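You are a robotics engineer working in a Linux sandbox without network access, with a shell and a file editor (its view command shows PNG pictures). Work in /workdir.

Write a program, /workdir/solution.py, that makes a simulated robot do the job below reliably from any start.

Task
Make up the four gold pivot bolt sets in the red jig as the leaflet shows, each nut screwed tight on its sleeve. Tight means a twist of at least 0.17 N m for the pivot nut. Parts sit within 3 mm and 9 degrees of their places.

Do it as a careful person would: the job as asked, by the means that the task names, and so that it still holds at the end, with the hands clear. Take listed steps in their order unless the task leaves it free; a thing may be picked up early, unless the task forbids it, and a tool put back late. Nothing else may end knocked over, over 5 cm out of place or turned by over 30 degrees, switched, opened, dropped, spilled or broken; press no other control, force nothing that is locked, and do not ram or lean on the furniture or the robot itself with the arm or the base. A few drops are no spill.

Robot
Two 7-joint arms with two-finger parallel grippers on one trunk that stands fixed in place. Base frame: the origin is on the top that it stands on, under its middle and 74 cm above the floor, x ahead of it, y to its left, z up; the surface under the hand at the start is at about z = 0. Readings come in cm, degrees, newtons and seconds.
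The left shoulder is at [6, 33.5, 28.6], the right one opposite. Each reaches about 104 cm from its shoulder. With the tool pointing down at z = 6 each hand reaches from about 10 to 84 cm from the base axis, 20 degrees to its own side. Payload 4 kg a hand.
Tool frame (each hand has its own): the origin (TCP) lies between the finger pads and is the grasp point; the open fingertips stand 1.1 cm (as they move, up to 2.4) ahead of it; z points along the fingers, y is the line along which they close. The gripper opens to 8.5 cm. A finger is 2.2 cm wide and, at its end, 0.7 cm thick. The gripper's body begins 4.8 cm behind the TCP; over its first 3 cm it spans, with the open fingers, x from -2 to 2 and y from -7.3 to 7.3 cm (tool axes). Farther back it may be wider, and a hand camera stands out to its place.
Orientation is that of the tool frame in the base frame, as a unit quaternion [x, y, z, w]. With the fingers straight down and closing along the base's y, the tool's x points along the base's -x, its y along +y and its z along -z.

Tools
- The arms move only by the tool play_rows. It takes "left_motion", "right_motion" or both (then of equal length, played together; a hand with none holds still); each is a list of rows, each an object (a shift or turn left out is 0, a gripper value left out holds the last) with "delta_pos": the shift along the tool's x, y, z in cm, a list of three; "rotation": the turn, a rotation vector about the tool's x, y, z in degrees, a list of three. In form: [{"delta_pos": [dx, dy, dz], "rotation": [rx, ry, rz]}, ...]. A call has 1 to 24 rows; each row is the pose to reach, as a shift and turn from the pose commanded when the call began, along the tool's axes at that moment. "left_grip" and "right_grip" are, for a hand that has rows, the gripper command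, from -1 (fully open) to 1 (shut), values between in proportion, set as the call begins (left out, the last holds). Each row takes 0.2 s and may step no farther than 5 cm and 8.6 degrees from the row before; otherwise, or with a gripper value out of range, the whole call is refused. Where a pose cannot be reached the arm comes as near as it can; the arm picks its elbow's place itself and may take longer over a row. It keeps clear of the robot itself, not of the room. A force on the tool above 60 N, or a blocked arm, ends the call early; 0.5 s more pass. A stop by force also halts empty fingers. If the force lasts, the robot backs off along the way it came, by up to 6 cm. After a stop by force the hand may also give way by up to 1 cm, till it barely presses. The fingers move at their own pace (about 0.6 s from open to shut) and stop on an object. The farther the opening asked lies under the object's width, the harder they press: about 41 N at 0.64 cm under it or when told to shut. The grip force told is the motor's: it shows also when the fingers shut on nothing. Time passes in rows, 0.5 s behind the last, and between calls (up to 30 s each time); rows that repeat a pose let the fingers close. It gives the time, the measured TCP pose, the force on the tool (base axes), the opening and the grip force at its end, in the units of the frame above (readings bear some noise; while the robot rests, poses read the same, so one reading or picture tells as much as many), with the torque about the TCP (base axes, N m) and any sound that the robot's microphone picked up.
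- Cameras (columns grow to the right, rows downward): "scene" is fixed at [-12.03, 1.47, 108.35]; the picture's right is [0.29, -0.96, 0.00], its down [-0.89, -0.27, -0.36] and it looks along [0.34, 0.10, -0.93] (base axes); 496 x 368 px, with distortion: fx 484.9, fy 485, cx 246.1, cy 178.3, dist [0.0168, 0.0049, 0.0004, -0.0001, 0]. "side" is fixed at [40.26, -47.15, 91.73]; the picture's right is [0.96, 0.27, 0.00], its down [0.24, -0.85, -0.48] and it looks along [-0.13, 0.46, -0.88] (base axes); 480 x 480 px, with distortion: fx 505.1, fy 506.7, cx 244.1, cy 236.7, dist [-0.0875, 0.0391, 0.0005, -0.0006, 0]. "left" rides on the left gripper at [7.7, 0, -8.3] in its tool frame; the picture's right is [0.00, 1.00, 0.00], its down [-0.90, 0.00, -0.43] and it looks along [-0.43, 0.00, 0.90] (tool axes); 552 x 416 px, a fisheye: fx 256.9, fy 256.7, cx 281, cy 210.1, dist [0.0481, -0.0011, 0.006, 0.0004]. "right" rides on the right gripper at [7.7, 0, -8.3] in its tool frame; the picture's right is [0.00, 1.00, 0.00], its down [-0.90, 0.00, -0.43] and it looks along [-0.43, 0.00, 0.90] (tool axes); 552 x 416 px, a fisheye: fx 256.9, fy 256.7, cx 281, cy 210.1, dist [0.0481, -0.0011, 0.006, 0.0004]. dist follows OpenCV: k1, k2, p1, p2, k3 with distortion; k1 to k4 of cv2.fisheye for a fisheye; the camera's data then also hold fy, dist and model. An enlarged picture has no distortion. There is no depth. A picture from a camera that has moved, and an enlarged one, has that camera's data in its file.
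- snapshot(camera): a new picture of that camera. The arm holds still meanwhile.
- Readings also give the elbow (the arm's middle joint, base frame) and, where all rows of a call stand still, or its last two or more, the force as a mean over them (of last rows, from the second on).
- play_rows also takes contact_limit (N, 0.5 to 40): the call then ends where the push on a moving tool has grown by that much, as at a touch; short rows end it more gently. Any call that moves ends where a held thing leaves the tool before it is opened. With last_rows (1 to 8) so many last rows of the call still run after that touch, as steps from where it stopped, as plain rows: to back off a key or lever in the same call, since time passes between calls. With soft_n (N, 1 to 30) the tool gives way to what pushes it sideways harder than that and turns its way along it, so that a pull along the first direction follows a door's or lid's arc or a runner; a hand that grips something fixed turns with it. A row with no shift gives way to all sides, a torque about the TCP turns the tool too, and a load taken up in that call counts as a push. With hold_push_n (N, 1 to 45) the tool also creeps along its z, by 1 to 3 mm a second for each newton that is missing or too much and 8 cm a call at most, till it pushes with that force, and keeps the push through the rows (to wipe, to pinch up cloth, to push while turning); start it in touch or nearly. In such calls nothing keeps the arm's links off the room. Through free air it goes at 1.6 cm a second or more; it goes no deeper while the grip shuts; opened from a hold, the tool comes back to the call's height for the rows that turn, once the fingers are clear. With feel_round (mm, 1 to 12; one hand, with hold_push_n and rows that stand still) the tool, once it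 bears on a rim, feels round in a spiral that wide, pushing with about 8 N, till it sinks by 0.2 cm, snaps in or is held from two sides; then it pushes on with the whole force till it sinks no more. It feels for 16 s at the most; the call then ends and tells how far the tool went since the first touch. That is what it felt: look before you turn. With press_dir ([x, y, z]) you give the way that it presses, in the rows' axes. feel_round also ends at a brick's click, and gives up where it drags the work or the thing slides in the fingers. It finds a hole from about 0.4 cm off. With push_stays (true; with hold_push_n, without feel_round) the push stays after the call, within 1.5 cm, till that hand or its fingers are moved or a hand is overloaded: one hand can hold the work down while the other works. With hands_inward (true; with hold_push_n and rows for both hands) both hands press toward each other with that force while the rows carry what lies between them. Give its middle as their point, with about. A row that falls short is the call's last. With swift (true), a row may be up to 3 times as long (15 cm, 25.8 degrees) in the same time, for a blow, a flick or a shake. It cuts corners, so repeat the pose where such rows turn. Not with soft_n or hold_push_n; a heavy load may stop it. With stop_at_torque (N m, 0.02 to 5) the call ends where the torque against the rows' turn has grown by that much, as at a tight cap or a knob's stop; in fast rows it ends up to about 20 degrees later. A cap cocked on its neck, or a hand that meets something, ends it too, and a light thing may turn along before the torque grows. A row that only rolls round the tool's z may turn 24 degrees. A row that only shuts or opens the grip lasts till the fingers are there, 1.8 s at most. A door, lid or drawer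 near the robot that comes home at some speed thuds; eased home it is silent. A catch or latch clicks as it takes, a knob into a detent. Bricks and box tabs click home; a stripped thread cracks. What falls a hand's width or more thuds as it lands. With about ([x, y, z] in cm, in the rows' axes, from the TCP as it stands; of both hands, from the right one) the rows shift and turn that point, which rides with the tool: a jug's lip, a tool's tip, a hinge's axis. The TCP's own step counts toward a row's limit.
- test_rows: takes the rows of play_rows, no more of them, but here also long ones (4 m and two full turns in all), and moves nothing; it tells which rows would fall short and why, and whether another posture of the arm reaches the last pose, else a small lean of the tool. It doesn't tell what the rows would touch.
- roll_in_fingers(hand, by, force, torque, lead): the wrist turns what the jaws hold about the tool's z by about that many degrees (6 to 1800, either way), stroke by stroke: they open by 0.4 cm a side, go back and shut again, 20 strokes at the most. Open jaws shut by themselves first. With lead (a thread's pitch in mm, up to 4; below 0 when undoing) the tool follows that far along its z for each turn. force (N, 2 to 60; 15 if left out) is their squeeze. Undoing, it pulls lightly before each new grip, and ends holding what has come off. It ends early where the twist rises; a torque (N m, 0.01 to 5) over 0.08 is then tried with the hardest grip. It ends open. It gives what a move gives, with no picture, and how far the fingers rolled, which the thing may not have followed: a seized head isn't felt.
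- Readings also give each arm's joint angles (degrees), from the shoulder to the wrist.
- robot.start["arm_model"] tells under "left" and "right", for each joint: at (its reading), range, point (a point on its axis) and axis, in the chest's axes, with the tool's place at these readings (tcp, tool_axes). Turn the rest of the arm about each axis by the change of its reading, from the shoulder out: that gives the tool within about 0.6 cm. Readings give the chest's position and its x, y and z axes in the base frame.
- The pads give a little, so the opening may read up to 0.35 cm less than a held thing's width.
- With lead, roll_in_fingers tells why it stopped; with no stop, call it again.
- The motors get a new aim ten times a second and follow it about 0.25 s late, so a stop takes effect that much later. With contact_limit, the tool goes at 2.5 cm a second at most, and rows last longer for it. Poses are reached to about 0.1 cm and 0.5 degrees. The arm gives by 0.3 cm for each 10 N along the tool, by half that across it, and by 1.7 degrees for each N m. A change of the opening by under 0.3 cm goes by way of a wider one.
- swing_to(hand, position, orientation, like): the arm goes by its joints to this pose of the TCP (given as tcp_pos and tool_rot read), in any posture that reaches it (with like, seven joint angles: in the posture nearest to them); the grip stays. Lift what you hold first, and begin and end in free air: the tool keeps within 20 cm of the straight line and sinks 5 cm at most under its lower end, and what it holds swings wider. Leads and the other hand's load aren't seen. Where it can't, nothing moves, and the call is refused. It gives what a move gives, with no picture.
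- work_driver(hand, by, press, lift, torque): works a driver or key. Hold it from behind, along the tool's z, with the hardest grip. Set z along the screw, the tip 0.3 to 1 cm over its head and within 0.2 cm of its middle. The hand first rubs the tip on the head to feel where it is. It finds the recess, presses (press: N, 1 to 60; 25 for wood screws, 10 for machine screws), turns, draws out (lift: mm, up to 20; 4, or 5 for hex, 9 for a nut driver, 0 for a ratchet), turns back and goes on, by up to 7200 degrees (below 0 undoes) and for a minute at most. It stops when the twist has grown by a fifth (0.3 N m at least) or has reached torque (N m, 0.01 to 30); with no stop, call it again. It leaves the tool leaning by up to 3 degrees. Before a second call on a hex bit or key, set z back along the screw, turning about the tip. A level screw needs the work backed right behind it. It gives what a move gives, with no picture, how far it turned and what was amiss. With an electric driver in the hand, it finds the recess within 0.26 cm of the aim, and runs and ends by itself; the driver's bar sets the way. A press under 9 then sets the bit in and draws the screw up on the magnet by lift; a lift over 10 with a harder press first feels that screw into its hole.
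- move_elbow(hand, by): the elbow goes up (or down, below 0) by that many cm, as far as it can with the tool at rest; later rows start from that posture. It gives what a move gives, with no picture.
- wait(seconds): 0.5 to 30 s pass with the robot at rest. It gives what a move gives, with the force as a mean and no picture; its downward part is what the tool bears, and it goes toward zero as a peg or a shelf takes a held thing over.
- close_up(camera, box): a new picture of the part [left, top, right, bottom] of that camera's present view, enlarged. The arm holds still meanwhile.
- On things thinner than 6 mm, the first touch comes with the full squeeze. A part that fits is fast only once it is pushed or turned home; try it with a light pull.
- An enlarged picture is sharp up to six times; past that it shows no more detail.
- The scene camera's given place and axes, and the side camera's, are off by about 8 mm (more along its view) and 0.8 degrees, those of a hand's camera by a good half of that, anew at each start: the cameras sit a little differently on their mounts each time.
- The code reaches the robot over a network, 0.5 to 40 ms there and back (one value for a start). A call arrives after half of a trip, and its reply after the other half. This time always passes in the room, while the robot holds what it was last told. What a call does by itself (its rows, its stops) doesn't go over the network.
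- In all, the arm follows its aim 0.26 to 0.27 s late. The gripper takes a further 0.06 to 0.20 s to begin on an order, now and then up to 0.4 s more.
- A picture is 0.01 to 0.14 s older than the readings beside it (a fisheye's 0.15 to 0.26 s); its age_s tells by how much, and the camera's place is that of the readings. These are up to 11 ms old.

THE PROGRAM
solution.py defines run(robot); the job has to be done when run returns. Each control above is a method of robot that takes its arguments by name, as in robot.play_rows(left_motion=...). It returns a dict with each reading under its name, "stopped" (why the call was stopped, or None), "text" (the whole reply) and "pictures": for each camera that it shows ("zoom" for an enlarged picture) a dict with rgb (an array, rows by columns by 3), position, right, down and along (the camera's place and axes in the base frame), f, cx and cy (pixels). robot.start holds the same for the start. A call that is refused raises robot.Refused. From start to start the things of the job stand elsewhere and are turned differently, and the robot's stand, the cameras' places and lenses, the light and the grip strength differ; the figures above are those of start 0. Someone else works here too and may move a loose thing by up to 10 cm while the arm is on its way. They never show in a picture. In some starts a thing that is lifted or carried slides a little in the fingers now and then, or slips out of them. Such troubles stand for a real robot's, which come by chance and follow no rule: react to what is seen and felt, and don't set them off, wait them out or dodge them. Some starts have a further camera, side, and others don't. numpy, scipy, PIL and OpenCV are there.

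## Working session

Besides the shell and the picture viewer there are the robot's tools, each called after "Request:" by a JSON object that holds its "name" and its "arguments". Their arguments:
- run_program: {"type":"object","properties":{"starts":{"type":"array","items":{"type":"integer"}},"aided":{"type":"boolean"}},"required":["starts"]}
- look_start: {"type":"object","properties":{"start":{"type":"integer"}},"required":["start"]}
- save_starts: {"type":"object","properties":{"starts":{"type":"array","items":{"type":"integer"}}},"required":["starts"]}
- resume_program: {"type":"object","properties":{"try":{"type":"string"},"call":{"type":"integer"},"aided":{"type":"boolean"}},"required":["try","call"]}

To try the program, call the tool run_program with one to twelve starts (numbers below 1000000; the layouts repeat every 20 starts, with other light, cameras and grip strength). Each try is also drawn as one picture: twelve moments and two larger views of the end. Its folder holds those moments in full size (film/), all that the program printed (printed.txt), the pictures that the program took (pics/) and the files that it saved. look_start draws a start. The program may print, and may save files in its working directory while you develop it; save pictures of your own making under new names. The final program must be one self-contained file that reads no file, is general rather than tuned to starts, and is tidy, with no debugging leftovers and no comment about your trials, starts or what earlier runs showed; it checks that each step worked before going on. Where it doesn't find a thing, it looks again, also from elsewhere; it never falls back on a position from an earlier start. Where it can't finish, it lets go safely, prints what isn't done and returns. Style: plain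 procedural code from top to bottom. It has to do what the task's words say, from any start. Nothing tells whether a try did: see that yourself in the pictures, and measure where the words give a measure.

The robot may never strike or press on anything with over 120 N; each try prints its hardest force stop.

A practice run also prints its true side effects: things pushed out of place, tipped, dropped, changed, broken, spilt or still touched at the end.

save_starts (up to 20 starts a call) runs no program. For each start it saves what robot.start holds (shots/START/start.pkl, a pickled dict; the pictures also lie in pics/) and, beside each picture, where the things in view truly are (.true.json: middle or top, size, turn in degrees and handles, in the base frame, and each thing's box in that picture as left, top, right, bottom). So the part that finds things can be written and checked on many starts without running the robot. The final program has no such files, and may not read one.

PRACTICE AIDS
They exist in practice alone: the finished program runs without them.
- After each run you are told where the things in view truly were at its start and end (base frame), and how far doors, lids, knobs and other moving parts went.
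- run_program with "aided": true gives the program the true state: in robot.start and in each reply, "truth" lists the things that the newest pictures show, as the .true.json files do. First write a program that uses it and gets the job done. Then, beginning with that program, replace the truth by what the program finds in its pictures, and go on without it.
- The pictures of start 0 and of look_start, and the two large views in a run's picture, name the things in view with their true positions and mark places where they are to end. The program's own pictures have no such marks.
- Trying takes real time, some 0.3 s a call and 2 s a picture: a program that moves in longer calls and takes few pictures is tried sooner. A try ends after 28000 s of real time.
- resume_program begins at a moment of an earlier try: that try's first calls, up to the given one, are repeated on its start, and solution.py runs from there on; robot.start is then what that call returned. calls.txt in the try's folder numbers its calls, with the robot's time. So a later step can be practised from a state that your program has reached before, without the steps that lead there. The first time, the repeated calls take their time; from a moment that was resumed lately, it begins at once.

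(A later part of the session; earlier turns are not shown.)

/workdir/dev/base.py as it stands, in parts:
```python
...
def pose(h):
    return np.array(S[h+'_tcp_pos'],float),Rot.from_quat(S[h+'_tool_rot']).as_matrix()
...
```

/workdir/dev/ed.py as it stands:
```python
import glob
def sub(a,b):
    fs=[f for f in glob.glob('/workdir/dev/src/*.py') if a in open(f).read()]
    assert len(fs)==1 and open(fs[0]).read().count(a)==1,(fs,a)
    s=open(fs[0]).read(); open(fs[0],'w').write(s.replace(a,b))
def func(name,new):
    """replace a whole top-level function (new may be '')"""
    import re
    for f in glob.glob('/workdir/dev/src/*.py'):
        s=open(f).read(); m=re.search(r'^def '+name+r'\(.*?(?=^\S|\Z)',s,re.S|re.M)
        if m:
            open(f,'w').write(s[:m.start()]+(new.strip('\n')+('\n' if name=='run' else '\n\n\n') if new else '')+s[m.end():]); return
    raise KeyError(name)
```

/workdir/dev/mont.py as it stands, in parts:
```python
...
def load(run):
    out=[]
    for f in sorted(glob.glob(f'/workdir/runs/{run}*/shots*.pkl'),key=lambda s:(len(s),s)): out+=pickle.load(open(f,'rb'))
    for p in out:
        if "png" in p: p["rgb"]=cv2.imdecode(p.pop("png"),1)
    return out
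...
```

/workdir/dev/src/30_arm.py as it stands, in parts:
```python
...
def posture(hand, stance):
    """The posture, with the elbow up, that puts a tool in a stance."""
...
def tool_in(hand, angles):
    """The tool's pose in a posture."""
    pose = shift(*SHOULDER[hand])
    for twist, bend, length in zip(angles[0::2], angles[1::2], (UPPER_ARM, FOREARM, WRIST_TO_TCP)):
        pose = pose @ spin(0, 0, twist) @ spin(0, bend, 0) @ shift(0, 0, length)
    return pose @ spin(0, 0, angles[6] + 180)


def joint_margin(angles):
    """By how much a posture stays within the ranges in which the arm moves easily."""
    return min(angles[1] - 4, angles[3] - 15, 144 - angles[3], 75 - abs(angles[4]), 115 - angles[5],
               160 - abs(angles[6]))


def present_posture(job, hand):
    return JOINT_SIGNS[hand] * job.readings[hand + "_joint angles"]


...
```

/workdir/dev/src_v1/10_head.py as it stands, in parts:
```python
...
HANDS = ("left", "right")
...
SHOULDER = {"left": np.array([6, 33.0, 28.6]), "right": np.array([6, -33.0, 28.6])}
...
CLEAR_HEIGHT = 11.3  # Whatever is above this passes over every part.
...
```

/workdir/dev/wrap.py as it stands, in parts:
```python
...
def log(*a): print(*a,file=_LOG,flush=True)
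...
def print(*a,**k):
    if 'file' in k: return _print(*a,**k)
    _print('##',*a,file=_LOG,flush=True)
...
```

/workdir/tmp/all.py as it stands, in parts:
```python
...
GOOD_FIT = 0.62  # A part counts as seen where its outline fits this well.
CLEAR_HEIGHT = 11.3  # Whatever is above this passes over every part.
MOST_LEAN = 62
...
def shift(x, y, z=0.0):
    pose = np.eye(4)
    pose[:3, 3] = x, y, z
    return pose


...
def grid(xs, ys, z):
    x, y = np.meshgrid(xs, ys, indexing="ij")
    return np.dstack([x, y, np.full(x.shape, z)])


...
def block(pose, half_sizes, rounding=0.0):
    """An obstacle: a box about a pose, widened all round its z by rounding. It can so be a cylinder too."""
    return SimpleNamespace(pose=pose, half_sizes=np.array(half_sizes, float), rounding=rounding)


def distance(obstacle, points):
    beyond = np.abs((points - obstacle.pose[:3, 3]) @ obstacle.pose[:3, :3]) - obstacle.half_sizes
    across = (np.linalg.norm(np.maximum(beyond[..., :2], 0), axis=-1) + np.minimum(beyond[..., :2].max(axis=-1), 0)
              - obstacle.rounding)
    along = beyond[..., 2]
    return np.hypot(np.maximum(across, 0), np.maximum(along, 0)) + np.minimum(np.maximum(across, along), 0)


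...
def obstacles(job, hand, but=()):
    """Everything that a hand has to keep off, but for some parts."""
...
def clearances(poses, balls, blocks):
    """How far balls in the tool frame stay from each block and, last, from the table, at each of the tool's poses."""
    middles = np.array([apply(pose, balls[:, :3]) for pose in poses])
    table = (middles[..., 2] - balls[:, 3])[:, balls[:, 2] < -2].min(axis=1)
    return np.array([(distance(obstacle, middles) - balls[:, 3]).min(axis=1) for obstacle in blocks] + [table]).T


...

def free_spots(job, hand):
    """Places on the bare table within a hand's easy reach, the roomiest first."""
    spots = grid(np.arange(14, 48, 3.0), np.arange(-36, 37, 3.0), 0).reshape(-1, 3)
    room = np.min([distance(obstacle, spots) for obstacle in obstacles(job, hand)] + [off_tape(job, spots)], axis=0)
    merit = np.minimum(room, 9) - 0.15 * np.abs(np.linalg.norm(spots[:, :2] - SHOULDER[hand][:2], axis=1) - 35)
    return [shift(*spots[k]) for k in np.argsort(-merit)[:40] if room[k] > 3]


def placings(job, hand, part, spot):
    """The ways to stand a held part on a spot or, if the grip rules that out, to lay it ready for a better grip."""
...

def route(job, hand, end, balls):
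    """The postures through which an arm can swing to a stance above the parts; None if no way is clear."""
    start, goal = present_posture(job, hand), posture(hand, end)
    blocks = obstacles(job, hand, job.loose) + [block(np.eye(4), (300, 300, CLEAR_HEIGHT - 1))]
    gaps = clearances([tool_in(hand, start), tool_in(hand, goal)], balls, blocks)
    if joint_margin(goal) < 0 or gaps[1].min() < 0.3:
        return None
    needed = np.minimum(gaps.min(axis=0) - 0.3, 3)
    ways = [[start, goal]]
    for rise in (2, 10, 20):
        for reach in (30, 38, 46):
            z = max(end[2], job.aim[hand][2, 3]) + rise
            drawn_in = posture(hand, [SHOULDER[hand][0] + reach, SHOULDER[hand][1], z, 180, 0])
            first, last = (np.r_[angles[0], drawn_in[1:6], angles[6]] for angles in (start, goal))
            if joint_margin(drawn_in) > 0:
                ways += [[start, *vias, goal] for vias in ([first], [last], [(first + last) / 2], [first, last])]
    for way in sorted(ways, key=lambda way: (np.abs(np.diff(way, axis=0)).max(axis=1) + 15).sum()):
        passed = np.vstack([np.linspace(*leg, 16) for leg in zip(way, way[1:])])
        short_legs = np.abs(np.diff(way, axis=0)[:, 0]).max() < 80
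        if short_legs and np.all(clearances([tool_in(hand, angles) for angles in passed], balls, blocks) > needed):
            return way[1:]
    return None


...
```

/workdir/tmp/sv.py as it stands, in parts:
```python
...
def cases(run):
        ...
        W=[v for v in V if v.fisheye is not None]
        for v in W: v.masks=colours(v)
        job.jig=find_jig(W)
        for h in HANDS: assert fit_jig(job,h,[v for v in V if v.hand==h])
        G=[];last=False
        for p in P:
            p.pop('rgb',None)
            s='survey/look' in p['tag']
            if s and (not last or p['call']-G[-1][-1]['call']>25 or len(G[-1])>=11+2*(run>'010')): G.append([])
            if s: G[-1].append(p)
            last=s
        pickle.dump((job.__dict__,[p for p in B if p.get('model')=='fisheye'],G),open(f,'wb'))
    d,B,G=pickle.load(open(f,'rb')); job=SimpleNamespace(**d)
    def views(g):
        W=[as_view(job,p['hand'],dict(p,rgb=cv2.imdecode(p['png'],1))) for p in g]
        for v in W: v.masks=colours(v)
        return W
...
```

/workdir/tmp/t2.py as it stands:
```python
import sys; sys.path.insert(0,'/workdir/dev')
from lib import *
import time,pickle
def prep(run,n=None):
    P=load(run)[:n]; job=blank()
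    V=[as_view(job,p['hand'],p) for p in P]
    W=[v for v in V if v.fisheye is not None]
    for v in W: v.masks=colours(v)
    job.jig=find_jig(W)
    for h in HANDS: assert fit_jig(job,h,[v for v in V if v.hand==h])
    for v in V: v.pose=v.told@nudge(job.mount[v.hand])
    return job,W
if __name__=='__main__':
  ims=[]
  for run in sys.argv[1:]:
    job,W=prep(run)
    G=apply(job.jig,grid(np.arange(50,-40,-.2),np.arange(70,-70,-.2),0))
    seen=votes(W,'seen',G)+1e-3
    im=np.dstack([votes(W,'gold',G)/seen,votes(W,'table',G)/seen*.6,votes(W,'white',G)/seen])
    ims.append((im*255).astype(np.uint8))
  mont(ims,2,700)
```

```bash
cd /workdir; python3 - <<'EOF'
import sys; sys.path.insert(0,'dev')
from ed import *
func('route','''
def route(job, hand, end, balls):
    """The postures through which an arm can swing to a stance above the parts; None if no way is clear."""
    start, goal = present_posture(job, hand), posture(hand, end)
    blocks = obstacles(job, hand, sum(job.stacks, job.loose)) + [block(np.eye(4), (300, 300, CLEAR_HEIGHT - 2))]
    gaps = clearances([tool_in(hand, start), tool_in(hand, goal)], balls, blocks)
    if joint_margin(goal) < 0 or gaps[1].min() < 0.1:
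        return None
    needed = np.minimum(gaps.min(axis=0) / 2, np.minimum(gaps.min(axis=0) - 0.2, 3))
    ways = [[start, goal]]
    for z in max(end[2], job.aim[hand][2, 3]) + np.array([2, 10, 20]):
        for reach in (30, 38, 46):
            drawn_in = posture(hand, [SHOULDER[hand][0] + reach, SHOULDER[hand][1], z, 180, 0])
            first, last = (np.r_[angles[0], drawn_in[1:6], angles[6]] for angles in (start, goal))
            if joint_margin(drawn_in) > 0:
                ways += [[start, *vias, goal] for vias in ([first], [last], [(first + last) / 2], [first, last])]
    for way in sorted(ways, key=lambda way: (np.abs(np.diff(way, axis=0)).max(axis=1) + 15).sum()):
        legs = list(zip(way, way[1:]))
        passed = [tool_in(hand, angles) for leg in legs for angles in np.linspace(*leg, 20)]
        if np.all(clearances(passed, balls, blocks) > needed):
            return [stop for one, other in legs for stop in np.linspace(one, other, int(abs(other - one)[0] / 75) + 2)[1:]]
    return None
''')
func('free_spots','''
def free_spots(job, hand):
    """Places on the bare table that both hands reach, the roomiest first."""
    spots = grid(np.arange(16, 47, 2.0), np.arange(-24, 25, 2.0), 0).reshape(-1, 3)
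    room = np.min([distance(obstacle, spots) for obstacle in obstacles(job, hand)], axis=0)
    spans = np.array([np.linalg.norm(spots[:, :2] - SHOULDER[either][:2], axis=1) for either in HANDS])
    merit = np.minimum(room, 8) - 0.1 * np.abs(spans - 44).max(axis=0)
    return [shift(*spots[k]) for k in np.argsort(-merit)[:60] if room[k] > 3]
''')
sub("CLEAR_HEIGHT = 11.3","CLEAR_HEIGHT = 11.6")
EOF
cd tmp; python3 t8.py 009_start20 009_start22 009_start25 009_start36 | grep -v washer; cd ..; dev/build
```

```text
[-1.548  7.673  0.    81.092 -0.    91.235 -1.548] [ 0. -0. -0.  0.  0.  0.]
[-30.7     7.951   0.     80.763  -0.     91.286  -0.7  ] [ 0.  0.  0. -0.  0.  0.]
009_start20
  long bolt 0 right [ 26.  35.   8. 252. -12.] cost 4.0 gap 3.8 1 3 (135.0, 1.8) 2 0.7
  short bolt 1 right [ 34.  15.   6. 188.   0.] cost 2.5 gap 2.9 1 1 (270.0, 1.3) 1 1.1
  short bolt 2 right [ 15.  28.   6. 138.  24.] cost 6.3 gap 2.5 1 1 (300.0, 3.8) 2 0.4
  long bolt 3 right [ 25.  41.   8. 269. -24.] cost 4.6 gap 3.8 1 2 (285.0, 2.5) 2 0.3
  black sleeve 0 left [ 41.  14.   6. 452.   0.] cost 1.1 gap 3.9 1 1 (75.0, 0.7) 1 1.9
  white sleeve 1 right [ 47. -28.   4. 185.   0.] cost 3.1 gap 4.4 1 1 (270.0, 2.1) 1 1.6
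  white sleeve 2 left [  7. -12.   4. 133.   0.] cost 4.5 gap 3.5 2 2 (90.0, 3.3) 1 0.7
  black sleeve 3 left [ 34.  31.   6. 167.  12.] cost 4.5 gap 4.0 1 1 (105.0, 2.5) 1 0.7
  nut 0 left [ 15. -10.   3.  98.   0.] cost 1.6 gap 3.3 1 1 (216.0, 1.0) 1 0.3
  nut 1 left [ 39. -17.   3. 201.   0.] cost 2.8 gap 3.3 1 1 (222.0, 2.6) 1 0.2
  nut 2 left [  18.    0.    3. -135.    0.] cost 3.7 gap 3.3 1 1 (231.0, 2.7) 1 0.2
  nut 3 left [  9. -23.   3. 241.  24.] cost 23.0 gap 2.1 1 1 [] None 0.1
009_start22
  nut 3 left [ 17. -30.   3. 219.  24.] cost 23.7 gap 2.8 2 1 [] None 0.1
009_start25
  nut 3 left [ 16. -25.   3. 169.  12.] cost 21.7 gap 2.6 1 1 [] None 0.1
009_start36
  white sleeve 2 left [ 15. -35.   3. 182.  24.] cost 15.0 gap 0.9 1 1 (120.0, 8.5) 1 0.3
  nut 3 left [ 21. -15.   3. 140.   0.] cost 21.3 gap 3.3 2 1 [] None 0.1
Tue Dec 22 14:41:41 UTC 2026
```

Request:
{"name": "run_program", "arguments": {"starts": [21,23,24,26,27,28], "aided": true}}

```text
start 21: the program ran to its end; ended at 1609 s after 960 calls; force stops 0; side effects: none; picture: runs/010_start21/film.png
truly, at the start (base frame, cm): long pivot bolt middle [20.6, 8.6, 4.5], turned 141.0 degrees; pivot washer middle [35.9, -24.6, 2.8], turned -92.0 degrees; black sleeve middle [20.0, 48.4, 3.2], turned 58.0 degrees; short pivot bolt middle [27.5, 22.0, 3.3], turned 121.0 degrees; pivot washer middle [35.7, -30.0, 2.8], turned -92.0 degrees; white sleeve middle [35.4, -15.9, 1.9], turned -180.0 degrees; short pivot bolt middle [21.0, -0.3, 3.3], turned 25.0 degrees; pivot washer middle [35.5, -35.4, 2.8], turned -92.0 degrees; white sleeve middle [10.9, -16.0, 1.9], turned 84.0 degrees; long pivot bolt middle [9.4, 15.7, 4.5], turned -104.0 degrees; pivot washer middle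 [35.3, -40.8, 2.8], turned -92.0 degrees; black sleeve middle [45.8, 27.8, 3.2], turned -156.0 degrees; pivot nut middle [12.1, 8.6, 0.7], turned 96.0 degrees; pivot nut middle [51.7, -43.0, 0.7], turned 45.0 degrees; pivot nut middle [40.9, 2.2, 0.7], turned -145.0 degrees; pivot nut middle [22.3, -19.0, 0.7], turned 11.0 degrees
truly, at the end (base frame, cm): long pivot bolt middle [29.0, 10.9, 5.3], turned 147.0 degrees; pivot washer middle [29.0, 10.9, 1.9], turned 9.0 degrees; black sleeve middle [29.0, 10.9, 5.3], turned -52.0 degrees; short pivot bolt middle [29.0, -2.3, 4.1], turned 27.0 degrees; pivot washer middle [29.0, 4.3, 2.0], turned -94.0 degrees; white sleeve middle [29.0, -2.3, 4.0], turned 157.0 degrees; short pivot bolt middle [29.0, 4.3, 4.1], turned -32.0 degrees; pivot washer middle [29.0, -2.2, 1.9], turned -113.0 degrees; white sleeve middle [10.9, -16.0, 1.9], turned 84.0 degrees; long pivot bolt middle [29.0, -8.9, 5.3], turned -153.0 degrees; pivot washer middle [29.0, -8.9, 1.9], turned -98.0 degrees; black sleeve middle [29.0, -8.9, 5.3], turned 121.0 degrees; pivot nut middle [12.1, 8.6, 0.7], turned 96.0 degrees; pivot nut middle [29.0, 10.9, 9.1], turned 53.0 degrees; pivot nut middle [29.0, -2.3, 6.6], turned 157.0 degrees; pivot nut middle [29.0, -8.9, 9.1], turned 163.0 degrees

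start 23: the program ran to its end; ended at 1929 s after 1142 calls; force stops 0; side effects: none; picture: runs/010_start23/film.png
truly, at the start (base frame, cm): long pivot bolt middle [48.9, 29.6, 4.5], turned -18.0 degrees; pivot washer middle [41.8, -13.5, 2.8], turned -96.0 degrees; black sleeve middle [24.2, 8.0, 3.2], turned -29.0 degrees; short pivot bolt middle [40.2, 19.4, 3.3], turned 160.0 degrees; pivot washer middle [41.2, -18.9, 2.8], turned -96.0 degrees; white sleeve middle [22.2, -21.6, 1.9], turned -118.0 degrees; short pivot bolt middle [32.3, 32.4, 3.3], turned -56.0 degrees; pivot washer middle [40.7, -24.3, 2.8], turned -96.0 degrees; white sleeve middle [25.6, -14.5, 1.9], turned -146.0 degrees; long pivot bolt middle [43.0, 5.0, 4.5], turned -49.0 degrees; pivot washer middle [40.2, -29.6, 2.8], turned -96.0 degrees; black sleeve middle [28.8, 45.6, 3.2], turned 149.0 degrees; pivot nut middle [15.3, -38.3, 0.7], turned 107.0 degrees; pivot nut middle [53.4, -31.6, 0.7], turned -124.0 degrees; pivot nut middle [59.1, -33.0, 0.7], turned -135.0 degrees; pivot nut middle [10.9, -15.3, 0.7], turned 79.0 degrees
truly, at the end (base frame, cm): long pivot bolt middle [34.0, -8.9, 5.3], turned -93.0 degrees; pivot washer middle [41.8, -13.5, 2.8], turned -96.0 degrees; black sleeve middle [34.0, -8.9, 5.3], turned -65.0 degrees; short pivot bolt middle [34.0, -2.3, 4.1], turned 87.0 degrees; pivot washer middle [34.0, 4.3, 1.9], turned -103.0 degrees; white sleeve middle [34.0, -2.3, 4.0], turned -126.0 degrees; short pivot bolt middle [34.0, 4.3, 4.1], turned -153.0 degrees; pivot washer middle [34.0, -2.3, 1.9], turned -104.0 degrees; white sleeve middle [34.0, 4.3, 4.0], turned -109.0 degrees; long pivot bolt middle [48.2, 11.6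, 1.0], turned -6.0 degrees; pivot washer middle [34.0, -8.9, 1.9], turned -91.0 degrees; black sleeve middle [28.8, 45.6, 3.2], turned 149.0 degrees; pivot nut middle [34.0, 4.3, 6.6], turned -82.0 degrees; pivot nut middle [40.2, -21.4, 2.2], turned -66.0 degrees; pivot nut middle [34.0, -2.3, 6.6], turned 32.0 degrees; pivot nut middle [34.0, -8.9, 9.1], turned -10.0 degrees

start 24: the program ran to its end; ended at 1859 s after 1115 calls; force stops 0; side effects: none; picture: runs/010_start24/film.png
truly, at the start (base frame, cm): long pivot bolt middle [34.8, 36.0, 4.5], turned 160.0 degrees; pivot washer middle [42.7, -22.6, 2.8], turned -87.0 degrees; black sleeve middle [27.9, 1.9, 3.2], turned 49.0 degrees; short pivot bolt middle [43.6, -14.6, 3.3], turned 73.0 degrees; pivot washer middle [42.9, -28.0, 2.8], turned -87.0 degrees; white sleeve middle [24.1, -11.8, 1.9], turned 82.0 degrees; short pivot bolt middle [17.1, -0.8, 3.3], turned 34.0 degrees; pivot washer middle [43.1, -33.4, 2.8], turned -87.0 degrees; white sleeve middle [21.8, -40.0, 1.9], turned 10.0 degrees; long pivot bolt middle [23.7, 36.6, 4.5], turned -59.0 degrees; pivot washer middle [43.4, -38.8, 2.8], turned -87.0 degrees; black sleeve middle [27.9, 20.0, 3.2], turned 65.0 degrees; pivot nut middle [53.8, -35.3, 0.7], turned 102.0 degrees; pivot nut middle [23.2, -0.3, 0.7], turned 0.0 degrees; pivot nut middle [14.1, -20.9, 0.7], turned -18.0 degrees; pivot nut middle [17.3, -9.3, 0.7], turned -36.0 degrees
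truly, at the end (base frame, cm): long pivot bolt middle [20.3, 1.9, 1.0], turned 159.0 degrees; pivot washer middle [34.0, -14.0, 1.9], turned -91.0 degrees; black sleeve middle [34.0, -13.9, 5.3], turned -32.0 degrees; short pivot bolt middle [34.0, -7.3, 4.1], turned 27.0 degrees; pivot washer middle [33.9, -0.6, 2.0], turned -57.0 degrees; white sleeve middle [34.0, -7.3, 4.0], turned 31.0 degrees; short pivot bolt middle [34.0, -0.7, 4.1], turned 30.0 degrees; pivot washer middle [43.1, -33.4, 2.8], turned -87.0 degrees; white sleeve middle [21.8, -40.0, 1.9], turned 10.0 degrees; long pivot bolt middle [34.0, -13.9, 5.3], turned 27.0 degrees; pivot washer middle [34.0, -7.3, 1.9], turned 88.0 degrees; black sleeve middle [43.5, -9.9, 1.3], turned -17.0 degrees; pivot nut middle [34.0, -7.3, 6.6], turned -151.0 degrees; pivot nut middle [23.2, -0.3, 0.7], turned 0.0 degrees; pivot nut middle [14.1, -20.9, 0.7], turned -18.0 degrees; pivot nut middle [34.0, -13.9, 9.1], turned 46.0 degrees

start 26: the program ran to its end; ended at 1690 s after 1023 calls; force stops 0; side effects: none; picture: runs/010_start26/film.png
truly, at the start (base frame, cm): long pivot bolt middle [43.8, 3.8, 4.5], turned -176.0 degrees; pivot washer middle [37.5, -22.5, 2.8], turned -69.0 degrees; black sleeve middle [46.4, 10.2, 3.2], turned 78.0 degrees; short pivot bolt middle [15.4, 4.5, 3.3], turned -146.0 degrees; pivot washer middle [39.4, -27.5, 2.8], turned -69.0 degrees; white sleeve middle [23.6, -19.0, 1.9], turned 173.0 degrees; short pivot bolt middle [47.3, 26.0, 3.3], turned -102.0 degrees; pivot washer middle [41.3, -32.6, 2.8], turned -69.0 degrees; white sleeve middle [24.7, -7.2, 1.9], turned -52.0 degrees; long pivot bolt middle [37.0, 37.1, 4.5], turned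 -82.0 degrees; pivot washer middle [43.2, -37.6, 2.8], turned -69.0 degrees; black sleeve middle [21.8, 12.0, 3.2], turned 118.0 degrees; pivot nut middle [38.7, 8.4, 0.7], turned -171.0 degrees; pivot nut middle [42.0, -47.7, 0.7], turned 175.0 degrees; pivot nut middle [33.4, -46.3, 0.7], turned 51.0 degrees; pivot nut middle [17.3, -39.3, 0.7], turned -8.0 degrees
truly, at the end (base frame, cm): long pivot bolt middle [34.0, -13.9, 5.3], turned 147.0 degrees; pivot washer middle [34.0, -13.9, 1.9], turned -87.0 degrees; black sleeve middle [34.0, 5.9, 5.3], turned 38.0 degrees; short pivot bolt middle [34.0, -0.7, 4.1], turned -93.0 degrees; pivot washer middle [34.0, 5.9, 1.9], turned -85.0 degrees; white sleeve middle [34.0, -7.3, 4.0], turned 150.0 degrees; short pivot bolt middle [34.0, -7.3, 4.1], turned -153.0 degrees; pivot washer middle [34.0, -0.7, 1.9], turned -81.0 degrees; white sleeve middle [34.0, -0.7, 4.0], turned 30.0 degrees; long pivot bolt middle [34.0, 5.9, 5.3], turned -153.0 degrees; pivot washer middle [34.0, -7.2, 1.9], turned 72.0 degrees; black sleeve middle [34.0, -13.8, 5.3], turned 81.0 degrees; pivot nut middle [34.0, -0.7, 6.6], turned 176.0 degrees; pivot nut middle [34.0, -13.9, 9.1], turned 19.0 degrees; pivot nut middle [34.0, -7.3, 6.6], turned -153.0 degrees; pivot nut middle [34.0, 5.9, 9.1], turned -58.0 degrees

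start 27: the program ran to its end; ended at 1416 s after 830 calls; force stops 0; side effects: none; picture: runs/010_start27/film.png
truly, at the start (base frame, cm): long pivot bolt middle [46.0, -4.7, 4.5], turned 123.0 degrees; pivot washer middle [35.0, -28.3, 2.8], turned -101.0 degrees; black sleeve middle [24.4, 32.8, 3.2], turned -141.0 degrees; short pivot bolt middle [12.1, 17.8, 3.3], turned 119.0 degrees; pivot washer middle [34.0, -33.6, 2.8], turned -101.0 degrees; white sleeve middle [23.7, -0.6, 1.9], turned -121.0 degrees; short pivot bolt middle [47.7, 2.1, 3.3], turned -112.0 degrees; pivot washer middle [32.9, -38.9, 2.8], turned -101.0 degrees; white sleeve middle [16.5, -40.6, 1.9], turned 90.0 degrees; long pivot bolt middle [29.2, 24.8, 4.5], turned 159.0 degrees; pivot washer middle [31.9, -44.2, 2.8], turned -101.0 degrees; black sleeve middle [30.3, 15.1, 3.2], turned 170.0 degrees; pivot nut middle [40.7, -21.4, 0.7], turned 146.0 degrees; pivot nut middle [41.7, -15.0, 0.7], turned 116.0 degrees; pivot nut middle [45.4, -47.2, 0.7], turned 69.0 degrees; pivot nut middle [22.1, -17.3, 0.7], turned -104.0 degrees
truly, at the end (base frame, cm): long pivot bolt middle [34.0, -13.9, 5.3], turned 87.0 degrees; pivot washer middle [34.0, 5.9, 1.9], turned -27.0 degrees; black sleeve middle [34.0, 5.9, 5.3], turned 107.0 degrees; short pivot bolt middle [34.0, -0.7, 4.1], turned 150.0 degrees; pivot washer middle [34.0, -0.7, 2.0], turned -100.0 degrees; white sleeve middle [34.1, -7.3, 4.0], turned -173.0 degrees; short pivot bolt middle [34.0, -7.3, 4.1], turned -153.0 degrees; pivot washer middle [34.0, -7.3, 1.9], turned -89.0 degrees; white sleeve middle [16.5, -40.6, 1.9], turned 90.0 degrees; long pivot bolt middle [34.0, 5.9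, 5.3], turned 87.0 degrees; pivot washer middle [34.0, -13.9, 1.9], turned -88.0 degrees; black sleeve middle [33.9, -13.9, 5.3], turned 133.0 degrees; pivot nut middle [34.0, 5.9, 9.1], turned -22.0 degrees; pivot nut middle [41.7, -15.0, 0.7], turned 116.0 degrees; pivot nut middle [34.0, -7.3, 6.6], turned -152.0 degrees; pivot nut middle [34.0, -13.9, 9.1], turned -12.0 degrees
solution.py:656: RuntimeWarning: invalid value encountered in scalar divide
  return (mask & patch).sum() / (mask | (patch & near)).sum()

start 28: the program ran to its end; ended at 1454 s after 856 calls; force stops 0; side effects: none; picture: runs/010_start28/film.png
truly, at the start (base frame, cm): long pivot bolt middle [36.2, 8.0, 4.5], turned 136.0 degrees; pivot washer middle [38.1, -22.1, 2.8], turned -99.0 degrees; black sleeve middle [35.5, 40.3, 3.2], turned 97.0 degrees; short pivot bolt middle [34.2, 23.5, 3.3], turned -139.0 degrees; pivot washer middle [37.3, -27.4, 2.8], turned -99.0 degrees; white sleeve middle [17.8, -10.5, 1.9], turned 64.0 degrees; short pivot bolt middle [35.8, 29.1, 3.3], turned -56.0 degrees; pivot washer middle [36.5, -32.8, 2.8], turned -99.0 degrees; white sleeve middle [35.4, -11.2, 1.9], turned 92.0 degrees; long pivot bolt middle [17.2, 23.6, 4.5], turned 104.0 degrees; pivot washer middle [35.7, -38.1, 2.8], turned -99.0 degrees; black sleeve middle [31.0, 42.1, 3.2], turned -11.0 degrees; pivot nut middle [41.6, 14.1, 0.7], turned -118.0 degrees; pivot nut middle [17.6, -3.7, 0.7], turned -82.0 degrees; pivot nut middle [20.6, -21.0, 0.7], turned 6.0 degrees; pivot nut middle [53.4, -30.4, 0.7], turned 76.0 degrees
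truly, at the end (base frame, cm): long pivot bolt middle [29.0, 10.9, 5.3], turned 147.0 degrees; pivot washer middle [28.9, -8.9, 1.9], turned -74.0 degrees; black sleeve middle [29.0, -8.9, 5.3], turned 14.0 degrees; short pivot bolt middle [29.0, -2.3, 4.1], turned -153.0 degrees; pivot washer middle [29.1, 4.3, 1.9], turned -86.0 degrees; white sleeve middle [29.0, 4.3, 4.0], turned 86.0 degrees; short pivot bolt middle [29.0, 4.3, 4.1], turned -93.0 degrees; pivot washer middle [29.0, 10.9, 1.9], turned -84.0 degrees; white sleeve middle [29.0, -2.3, 4.0], turned 9.0 degrees; long pivot bolt middle [29.0, -8.9, 5.3], turned 87.0 degrees; pivot washer middle [29.0, -2.3, 1.9], turned -86.0 degrees; black sleeve middle [29.0, 11.0, 5.3], turned -88.0 degrees; pivot nut middle [29.0, 4.3, 6.6], turned 54.0 degrees; pivot nut middle [29.0, -2.3, 6.6], turned -12.0 degrees; pivot nut middle [29.0, -8.9, 9.1], turned 103.0 degrees; pivot nut middle [29.0, 10.9, 9.1], turned -73.0 degrees
```

```bash
cd /workdir; cat > dev/ev <<'EOF'
#!/bin/bash
# events of a run batch
for d in /workdir/runs/$1_*; do echo == $(basename $d); grep -n -E "^##|thud|left the tool|REFUSED|no way|fall short|placing|Traceback|Error|crack|blocked|^real" $d/log.txt | sed -E 's/(positio|like|orienta)=\[[^]]*\] ?//g; s/ yl .*q \[[^]]*\]//; s/; the commanded pose.*now[^)]*\)?//' | awk -F: '{k=$2 $3; if(k!=p) print; p=k}' | cut -c1-${2:-170}; done
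EOF
chmod +x dev/ev; dev/ev 010
```

```text
== 010_start21
472:## Set 3: the white sleeve is not where it was seen.
528:## Set 3: no loose white sleeve is in sight.
584:## Set 3: no hand can get at the part.
640:## Set 3: no loose white sleeve is in sight.
707:## Set 4: the black sleeve is not where it was seen.
916:707 travel/swing R swing_to hand=right t 1163.9 [28.96, -2.31, 14.14] stopped (right hand): the held thing left the tool
917:## Set 2: the right hand was stopped on its way.
1096:REFUSED swing_to travel/swing it found no way there; nothing moved
1104:  no way left [ 37.9  -1.4  13.7 270.  -55. ] 0
1105:REFUSED swing_to travel/swing it found no way there; nothing moved
1110:  placing [ 37.9   0.6   1.6 270.  -55. ] 21.1
1214:## done [4, 4, 2, 4]
1215:real 1702 cpu 99
== 010_start23
129:119 travel/rise R  motion=6 t 220.9 [42.96, 4.99, 19.61] stopped in row 6 (right hand): the held thing left the tool
130:## Set 1: the right hand was stopped on its way up.
272:225 travel/rise L  motion=6 t 377.9 [32.28, 32.44, 17.29] stopped in row 6 (left hand): the held thing left the tool
273:## Set 3: the left hand was stopped on its way up.
352:  placing [ 20.2  -0.5   3.1 120.   19.3] 1.9
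383:REFUSED swing_to travel/swing it found no way there; nothing moved
390:  placing [ 29.7  23.1   4.4 329.9 -59.8] 9.7
430:## Set 4: no hand can get at the part.
881:677 travel/swing L swing_to hand=left t 1108.0 [28.81, -11.41, 14.17] heard: thud stopped (left hand): the held thing left the tool
882:## Set 1: the left hand was stopped on its way.
1129:## Set 2: the nut does not take the torque.
1174:926 travel/swing R swing_to hand=right t 1561.8 [33.91, -19.48, 16.14] heard: thud stopped (right hand): the held thing left the tool
1175:## Set 3: the right hand was stopped on its way.
1228:## Set 3: no loose nut is in sight.
1310:  placing [ 20.    1.    2.7 270.   36. ] 3.4
1407:## Set 3: the nut does not take the torque.
1433:## done [4, 4, 4, 0]
1434:real 1981 cpu 127
== 010_start24
132:122 travel/swing L swing_to hand=left t 228.6 [33.79, -14.02, 19.67] heard: thud, thud stopped (left hand): the held thing left the tool
133:## Set 1: the left hand was stopped on its way.
244:205 travel/rise R  motion=6 t 369.7 [43.59, -14.65, 17.2] stopped in row 6 (right hand): the held thing left the tool
245:## Set 2: the right hand was stopped on its way up.
391:  placing [ 16.    6.2   3.2 270.    3.1] 1.4
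416:333 set_down/rise L  motion=6 t 561.6 [16.04, 4.76, 14.63] stopped in row 6 (left hand): the held thing left the tool
417:## Set 4: the left hand was stopped on its way up.
484:## Set 4: no hand can get at the part.
796:## Set 1: the black sleeve is not to be seen in its place.
851:## Set 1: no loose black sleeve is in sight.
997:## Set 3: no loose white sleeve is in sight.
1418:## done [4, 4, 2, 0]
1419:real 1823 cpu 129
== 010_start26
536:## Set 4: the black sleeve is not to be seen in its place.
739:## Set 2: the nut does not take the torque.
793:  placing [20.  -1.   2.7 90.  35.9] 3.5
896:## Set 4: no loose nut is in sight.
969:760 set_down/rise L  motion=6 t 1257.8 [17.9, -38.98, 14.45] heard: thud
975:762 travel/swing L swing_to hand=left t 1259.8 [17.9, -38.98, 14.38] stopped (left hand): the held thing left the tool
976:## Set 4: the left hand was stopped on its way.
1041:## Set 4: the nut is not where it was seen.
1113:871 set_down/rise R  motion=6 t 1431.4 [16.35, -40.16, 14.14] stopped in row 6 (right hand): the held thing left the tool
1114:## Set 4: the right hand was stopped on its way up.
1191:  placing [ 20.1  -0.5   2.8 105.   24. ] 2.6
1295:## done [4, 4, 4, 4]
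1296:real 1830 cpu 92
== 010_start27
470:## Set 3: no hand can get at the part.
525:## Set 3: no loose white sleeve is in sight.
1021:## Set 4: the nut does not take the torque.
1047:## done [4, 4, 2, 4]
1048:real 1495 cpu 78
== 010_start28
219:## Set 4: no loose long bolt is in sight.
526:## Set 3: no loose white sleeve is in sight.
941:## Set 3: the nut does not take the torque.
1069:## done [4, 4, 4, 4]
1070:real 1532 cpu 75
```

```bash
cd /workdir; sed -i 's/-e .s\/, \/,\/g./-e "s\/(positio|like|orienta)=\\[[^]]*\\] ?\/\/g" -e "s\/hand=[a-z]* \/\/" &/' dev/lg; dev/lg 010_start27 998 1046 150 | cut -d' ' -f2- | sed 's/ q .*\]//'; grep -h -A3 "turned" runs/010_*/log.txt | grep -E "turned|tighten" | sed -E 's/.*(Tz [^ ]*).*/\1/' | tr '\n' ' '
```

```text
screw_down/set_grip R  n1 grip=0.15 [33.86,6.11,11.29] yl 144.5 -0.1 F [0.0,1.2,0.2] Tz -0.01 w 3.64
try_adding/screw_down R  n8 [34.03,5.94,11.21] yl -36.0 0.1 F [-0.3,0.1,-0.7] Tz -0.01 w 3.64
screw_down/set_grip R  n1 grip=1.0 [34.02,5.93,11.23] yl -35.5 0.2 F [-0.2,-0.2,1.2] Tz 0.0 w 2.41
try_adding/screw_down R  n24 stop_at=0.1 [33.91,5.91,11.17] yl -155.7 -0.1 F [1.6,0.5,0.4] Tz 0.03 w 2.41
try_adding/screw_down R  n24 stop_at=0.1 [33.82,5.96,11.15] yl 168.2 -0.3 F [0.3,-1.1,2.5] Tz 0.0 w 2.41
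try_adding/screw_down R  n17 stop_at=0.1 [33.82,6.04,11.13] yl 144.7 -0.5 F [0.9,-2.5,0.5] Tz 0.03 w 2.41
screw_down/set_grip R  n1 grip=0.15 [33.91,6.07,11.17] yl 144.4 -0.1 F [-1.2,-0.3,-0.2] Tz -0.04 w 3.66
try_adding/screw_down R  n8 [34.06,5.89,11.13] yl -35.6 0.1 F [0.5,0.1,-0.2] Tz 0.04 w 3.66
screw_down/set_grip R  n1 grip=1.0 [34.03,5.89,11.09] yl -35.7 -0.0 F [-0.4,0.4,0.0] Tz -0.02 w 2.41
try_adding/screw_down R  n24 stop_at=0.1 [34.06,5.87,11.09] yl -40.0 -0.2 F [-1.1,0.3,-0.5] Tz 0.02 w 2.41 stopped in ro
 turned 2160.0 2069.9999999999995
screw_down/tighten R  n4 [34.05,5.87,11.09] yl -41.1 -0.1 F [-0.2,0.0,-1.2] Tz 0.05 w 2.41
screw_down/tighten R  n4 [34.05,5.87,11.09] yl -42.1 -0.1 F [-0.6,-0.2,0.5] Tz 0.03 w 2.41
screw_down/tighten R  n4 [34.04,5.87,11.09] yl -42.8 0.0 F [-0.8,-0.3,-0.1] Tz 0.07 w 2.41
screw_down/tighten R  n4 [34.0,5.83,11.09] yl -43.7 0.0 F [1.5,2.1,-0.3] Tz 0.04 w 2.41
screw_down/tighten R  n4 [34.02,5.85,11.09] yl -44.7 -0.0 F [0.2,-0.4,0.3] Tz 0.09 w 2.41
screw_down/tighten R  n4 [34.02,5.85,11.09] yl -45.5 -0.0 F [0.3,0.3,1.0] Tz 0.09 w 2.41
screw_down/tighten R  n4 [34.02,5.85,11.09] yl -46.8 -0.0 F [-0.2,0.2,-0.2] Tz 0.12 w 2.41
screw_down/tighten R  n4 [34.02,5.85,11.09] yl -47.6 -0.0 F [-0.5,-0.9,0.5] Tz 0.11 w 2.41
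screw_down/tighten R  n4 [34.01,5.85,11.09] yl -48.7 -0.0 F [-0.7,1.2,0.3] Tz 0.15 w 2.41
screw_down/tighten R  n4 [34.01,5.85,11.1] yl -49.7 -0.0 F [-0.3,0.1,0.5] Tz 0.19 w 2.41
screw_down/tighten R  n4 [34.01,5.85,11.1] yl -50.6 -0.0 F [0.4,0.5,0.9] Tz 0.23 w 2.41
screw_down/tighten R  n4 [34.02,5.85,11.1] yl -51.5 -0.1 F [-0.4,0.2,0.9] Tz 0.23 w 2.41
Set 4: the nut does not take the torque.
nut 3
let_go/set_grip R  n1 grip=0.08 [34.01,5.84,11.21] yl -52.0 -0.1 F [-0.2,0.3,-0.7] Tz 0.01 w 3.93
let_go/rise R  n3 [33.9,5.83,13.95] yl -52.0 -0.0 F [0.1,-0.1,1.0] Tz 0.0 w 3.93
travel/swing R swing_to [32.88,4.28,26.82] yl -155.9 -0.0 F [0.7,0.0,-1.0] Tz -0.02 w 3.93
travel/swing R swing_to [34.07,5.82,16.76] yl -155.8 0.1 F [0.3,0.6,-0.4] Tz 0.01 w 3.93
travel/set_grip R  n1 grip=-1.0 [33.97,5.82,16.77] yl -155.9 0.1 F [0.0,0.8,-0.2] Tz -0.02 w 8.52
find_in_set/look_into_set pic 125
 fit nut [ 0.01  0.01 -0.    0.    0.    0.    9.52] share 0.88 score 0.97
   truth err [-0.    0.04  0.05] yaw 0.6 
add_part/try_adding R  n15 [33.99,5.96,16.78] yl -50.6 0.0 F [-0.5,-0.1,-0.3] Tz 0.02 w 8.52
close_on/set_grip R  n1 grip=0.08 [33.97,5.97,16.75] yl -50.4 0.0 F [0.2,0.4,0.3] Tz 0.05 w 3.92
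try_adding/close_on R  n3 [34.02,5.9,13.67] yl -50.4 0.0 F [-0.4,-0.8,0.3] Tz 0.02 w 3.92
try_adding/close_on R  n7 contact=6 [34.05,6.01,11.05] yl -50.4 0.0 F [-0.8,-0.1,0.3] Tz -0.01 w 3.92
close_on/set_grip R  n1 grip=1.0 [34.05,6.01,11.07] yl -50.4 0.0 F [-0.4,-0.8,0.2] Tz 0.0 w 2.4
try_adding/screw_down R  n24 stop_at=0.1 [34.06,5.94,11.05] yl -50.9 -0.2 F [-0.9,-0.8,0.1] Tz 0.01 w 2.4 stopped in row
 turned 0.0 0.0
screw_down/tighten R  n4 [34.05,5.95,11.05] yl -51.6 -0.1 F [-1.4,0.5,-0.1] Tz 0.19 w 2.4
screw_down/tighten R  n4 [34.04,5.95,11.04] yl -52.4 -0.2 F [0.2,-0.4,0.3] Tz 0.28 w 2.4
let_go/set_grip R  n1 grip=0.08 [34.04,5.95,11.05] yl -52.9 -0.1 F [-0.1,0.0,-0.7] Tz 0.02 w 3.91
let_go/rise R  n3 [34.03,5.97,13.96] yl -52.9 -0.1 F [0.3,-0.6,0.5] Tz 0.0 w 3.91
try_adding/look_into_set pic 126
 fit nut [-0.07 -0.02 -0.   -0.    0.   -0.    7.72] share 1.00 score 1.00
   truth err [-0.08  0.01  0.05] yaw -0.2 
travel/swing R swing_to [37.98,-52.05,40.02] yl 150.2 -0.1 F [-0.1,-0.8,-0.7] Tz 0.02 w 3.91
travel/set_grip R  n1 grip=-1.0 [37.98,-52.03,40.02] yl 150.1 -0.1 F [0.1,0.0,0.6] Tz 0.0 w 8.53
  turned 2160.0 2069.9999999999995 Tz 0.07 Tz 0.09 Tz 0.06   turned 2160.0 2069.9999999999995 Tz 0.14 Tz 0.05 Tz 0.07   turned 2160.0 2069.9999999999995 Tz 0.0 Tz 0.09 Tz 0.13   turned 2160.0 2069.9999999999995 Tz 0.05 Tz 0.06 Tz 0.06   turned 2160.0 2069.9999999999995 Tz 0.08 Tz 0.06 Tz 0.05   turned 0.0 0.0 Tz 0.19 Tz 0.27   turned 2160.0 2069.9999999999995 Tz 0.04 Tz 0.05 Tz 0.05   turned 0.0 0.0 Tz 0.22 Tz 0.29   turned 2160.0 2069.9999999999995 Tz 0.08 Tz 0.08 Tz 0.07   turned 2160.0 2069.9999999999995 Tz 0.06 Tz 0.09 Tz 0.11   turned 2160.0 2069.9999999999995 Tz 0.1 Tz 0.1 Tz 0.08   turned 2160.0 2069.9999999999995 Tz 0.07 Tz 0.06 Tz 0.08   turned 0.0 0.0 Tz 0.19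 Tz 0.26 Tz 0.33   turned 2160.0 2069.9999999999995 Tz 0.05 Tz 0.07 Tz 0.11   turned 2160.0 2069.9999999999995 Tz 0.08 Tz 0.08 Tz 0.09   turned 2160.0 2069.9999999999995 Tz 0.06 Tz 0.1 Tz 0.06   turned 2160.0 2069.9999999999995 Tz 0.05 Tz 0.1 Tz 0.11   turned 2160.0 2069.9999999999995 Tz 0.05 Tz 0.03 Tz 0.07   turned 0.0 0.0 Tz 0.19 Tz 0.28   turned 2160.0 2069.9999999999995 Tz 0.07 Tz 0.07 Tz 0.08   turned 2160.0 2069.9999999999995 Tz 0.05 Tz 0.05 Tz 0.07   turned 2160.0 2069.9999999999995 Tz 0.02 Tz 0.08 Tz 0.1   turned 0.0 0.0 Tz 0.1 Tz 0.29   turned 2160.0 2069.9999999999995 Tz 0.06 Tz 0.04 Tz 0.08 
```

```bash
cd /workdir/tmp; sed -i "s/ or len(G\[-1\])>=11+2\*(run>'010')//" sv.py; cat > falls.py <<'EOF'
import sys,glob,pickle,numpy as np,os
for d in sorted(glob.glob(f'/workdir/runs/{sys.argv[1]}_*')):
    seen=None; print('==',os.path.basename(d)); known=[]
    for g in sorted(glob.glob(d+'/shots*.pkl'),key=lambda s:(len(s),s)):
        for p in pickle.load(open(g,'rb')):
            if 'look_from' not in p['tag']: continue
            for t in p['truth'] or []:
                z=t['centre'][2]; n=t['name']
                normal={'long':(4.5,5.3),'short':(3.3,3.2,4.1,4.0),'black':(3.2,5.3),'white':(1.9,2.0,4.0),'washer':(2.8,2.7,1.9,2.0),'nut':(9.1,6.6)}[[w for w in n.split() if w!='pivot'][0]]
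                key=(n,round(t['centre'][0]),round(t['centre'][1]))
                if any(k[0]==n and np.linalg.norm(np.subtract(k[1],t['centre']))<.5 for k in known): continue
                known.append((n,t['centre']))
                if p['call']>150 and not (z in normal[-2:] and z not in(4.5,3.2)): print('  ',p['call'],{k:v for k,v in t.items() if k in('name','centre','size','foot_top_z','yaw','tilt')})
EOF
python3 falls.py 010; N=4 python3 sv.py 010_start21 010_start23 010_start24 010_start26 010_start27 010_start28 2>&1 | cut -c1-330
```

```text
== 010_start21
   720 {'name': 'pivot nut', 'centre': [41.6, 15.1, 1.2], 'size': [2.4, 2.8, 1.3], 'yaw': 46.0, 'tilt': 90, 'foot_top_z': [0.0, 2.4]}
== 010_start23
   238 {'name': 'short pivot bolt', 'centre': [26.7, 30.2, 1.0], 'size': [2.4, 2.8, 6.5], 'yaw': -73.0, 'tilt': 94, 'foot_top_z': [-1.0, 3.1]}
   687 {'name': 'pivot nut', 'centre': [20.5, -7.0, 0.7], 'size': [2.4, 2.8, 1.3], 'yaw': -92.0, 'tilt': 0, 'foot_top_z': [0.0, 1.3]}
   936 {'name': 'pivot nut', 'centre': [40.2, -21.4, 2.2], 'size': [2.4, 2.8, 1.3], 'yaw': -66.0, 'tilt': 0, 'foot_top_z': [1.5, 2.8]}
== 010_start24
   346 {'name': 'long pivot bolt', 'centre': [20.3, 1.9, 1.0], 'size': [2.4, 2.8, 9.0], 'yaw': 159.0, 'tilt': 93, 'foot_top_z': [-1.0, 3.1]}
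   627 {'name': 'black sleeve', 'centre': [34.2, -10.6, 4.6], 'size': [2.6, 2.6, 6.4], 'yaw': 12.0, 'tilt': 26, 'foot_top_z': [1.1, 8.2]}
   773 {'name': 'black sleeve', 'centre': [43.5, -9.9, 1.3], 'size': [2.6, 2.6, 6.4], 'yaw': -17.0, 'tilt': 90, 'foot_top_z': [-0.4, 3.0]}
== 010_start26
   775 {'name': 'pivot nut', 'centre': [15.6, -40.6, 1.2], 'size': [2.4, 2.8, 1.3], 'yaw': -71.0, 'tilt': 90, 'foot_top_z': [0.0, 2.4]}
   881 {'name': 'pivot nut', 'centre': [16.5, -33.0, 0.7], 'size': [2.4, 2.8, 1.3], 'yaw': -56.0, 'tilt': 0, 'foot_top_z': [0.0, 1.3]}
== 010_start27
== 010_start28
/workdir/tmp/all.py:656: RuntimeWarning: invalid value encountered in scalar divide
  return (mask & patch).sum() / (mask | (patch & near)).sum()
010_start21 | 0 | 16 | low 0.50 err 0.4 3s | FALSE white sleeve [ 33.7 -23.5   2. ] 0.56 | MISS white sleeve [ 10.9 -16.    1.9] 
010_start21 | 1 | 6 | low 0.54 err 0.3 2s | MISS white sleeve [ 10.9 -16.    1.9] 
010_start21 | 2 | 6 | low 0.61 err 0.3 2s | FALSE white sleeve [ 35.6 -69.6   2. ] 0.53 | MISS white sleeve [ 10.9 -16.    1.9] 
010_start21 | 3 | 6 | low 0.61 err 0.2 2s | FALSE black sleeve [ 36.3 -22.3   3.2] 0.52 | MISS white sleeve [ 10.9 -16.    1.9] 
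010_start23 | 0 | 16 | low 0.55 err 0.5 3s | FALSE short bolt [ 40.8 -24.1   3.2] 0.61 | MISS white sleeve [ 22.2 -21.6   1.9]  | MISS washer [ 40.7 -24.3   2.8] 
010_start23 | 1 | 16 | low 0.51 err 0.6 3s | FALSE short bolt [ 40.8 -24.    3.2] 0.65 | FALSE white sleeve [ 38.1 -26.3   2. ] 0.58 | FALSE white sleeve [ 39.4 -14.2   2. ] 0.51 | FALSE washer [ 33.9 -57.5   2.8] 0.5 | MISS washer [ 40.7 -24.3   2.8] 
010_start23 | 2 | 14 | low 0.57 err 0.4 3s | FALSE short bolt [ 40.7 -24.2   3.2] 0.68 | MISS washer [ 40.7 -24.3   2.8]  | MISS nut [ 15.3 -38.3   0.7] 
010_start23 | 3 | 13 | low 0.57 err 0.4 3s | FALSE short bolt [ 40.8 -24.2   3.2] 0.62 | FALSE white sleeve [ 38.8 -16.1   2. ] 0.5 | MISS white sleeve [ 22.2 -21.6   1.9]  | MISS washer [ 40.7 -24.3   2.8] 
010_start24 | 0 | 16 | low 0.60 err 0.5 3s | MISS white sleeve [ 21.8 -40.    1.9] 
010_start24 | 1 | 16 | low 0.51 err 0.7 3s | MISS white sleeve [ 21.8 -40.    1.9] 
010_start24 | 2 | 15 | low 0.64 err 0.6 3s | MISS white sleeve [ 21.8 -40.    1.9] 
010_start24 | 3 | 13 | low 0.56 err 0.5 2s | MISS white sleeve [ 21.8 -40.    1.9] 
010_start26 | 0 | 16 | low 0.53 err 0.7 3s | MISS nut [ 17.3 -39.3   0.7] 
010_start26 | 1 | 1 | low 0.50 err 0.2 1s | FALSE black sleeve [ 38.  -20.6   3.2] 0.56
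010_start26 | 2 | 1 | low 0.57 err 0.6 2s | FALSE black sleeve [ 37.9 -19.9   3.2] 0.55
010_start26 | 3 | 1 | low 0.60 err 0.1 1s | FALSE black sleeve [ 37.9 -19.7   3.2] 0.54
010_start27 | 0 | 16 | low 0.63 err 0.3 3s | FALSE white sleeve [ 32.4 -29.1   2. ] 0.51 | MISS white sleeve [ 16.5 -40.6   1.9] 
010_start27 | 1 | 6 | low 0.58 err 0.2 2s | FALSE black sleeve [ 35.6 -25.8   3.2] 0.55 | MISS white sleeve [ 16.5 -40.6   1.9] 
010_start27 | 2 | 6 | low 0.69 err 0.1 2s | FALSE black sleeve [ 35.2 -27.3   3.2] 0.54 | MISS white sleeve [ 16.5 -40.6   1.9] 
010_start27 | 3 | 6 | low 0.68 err 0.2 2s | FALSE black sleeve [ 35.3 -27.3   3.2] 0.55 | MISS white sleeve [ 16.5 -40.6   1.9] 
010_start28 | 0 | 16 | low 0.57 err 0.7 3s | FALSE short bolt [36.4  8.1  3.2] 0.77 | FALSE white sleeve [ 33.9 -34.8   2. ] 0.55 | MISS long bolt [36.2  8.   4.5] 
010_start28 | 1 | 13 | low 0.59 err 0.5 3s | MISS white sleeve [ 17.8 -10.5   1.9] 
010_start28 | 2 | 6 | low 0.58 err 0.5 2s
```

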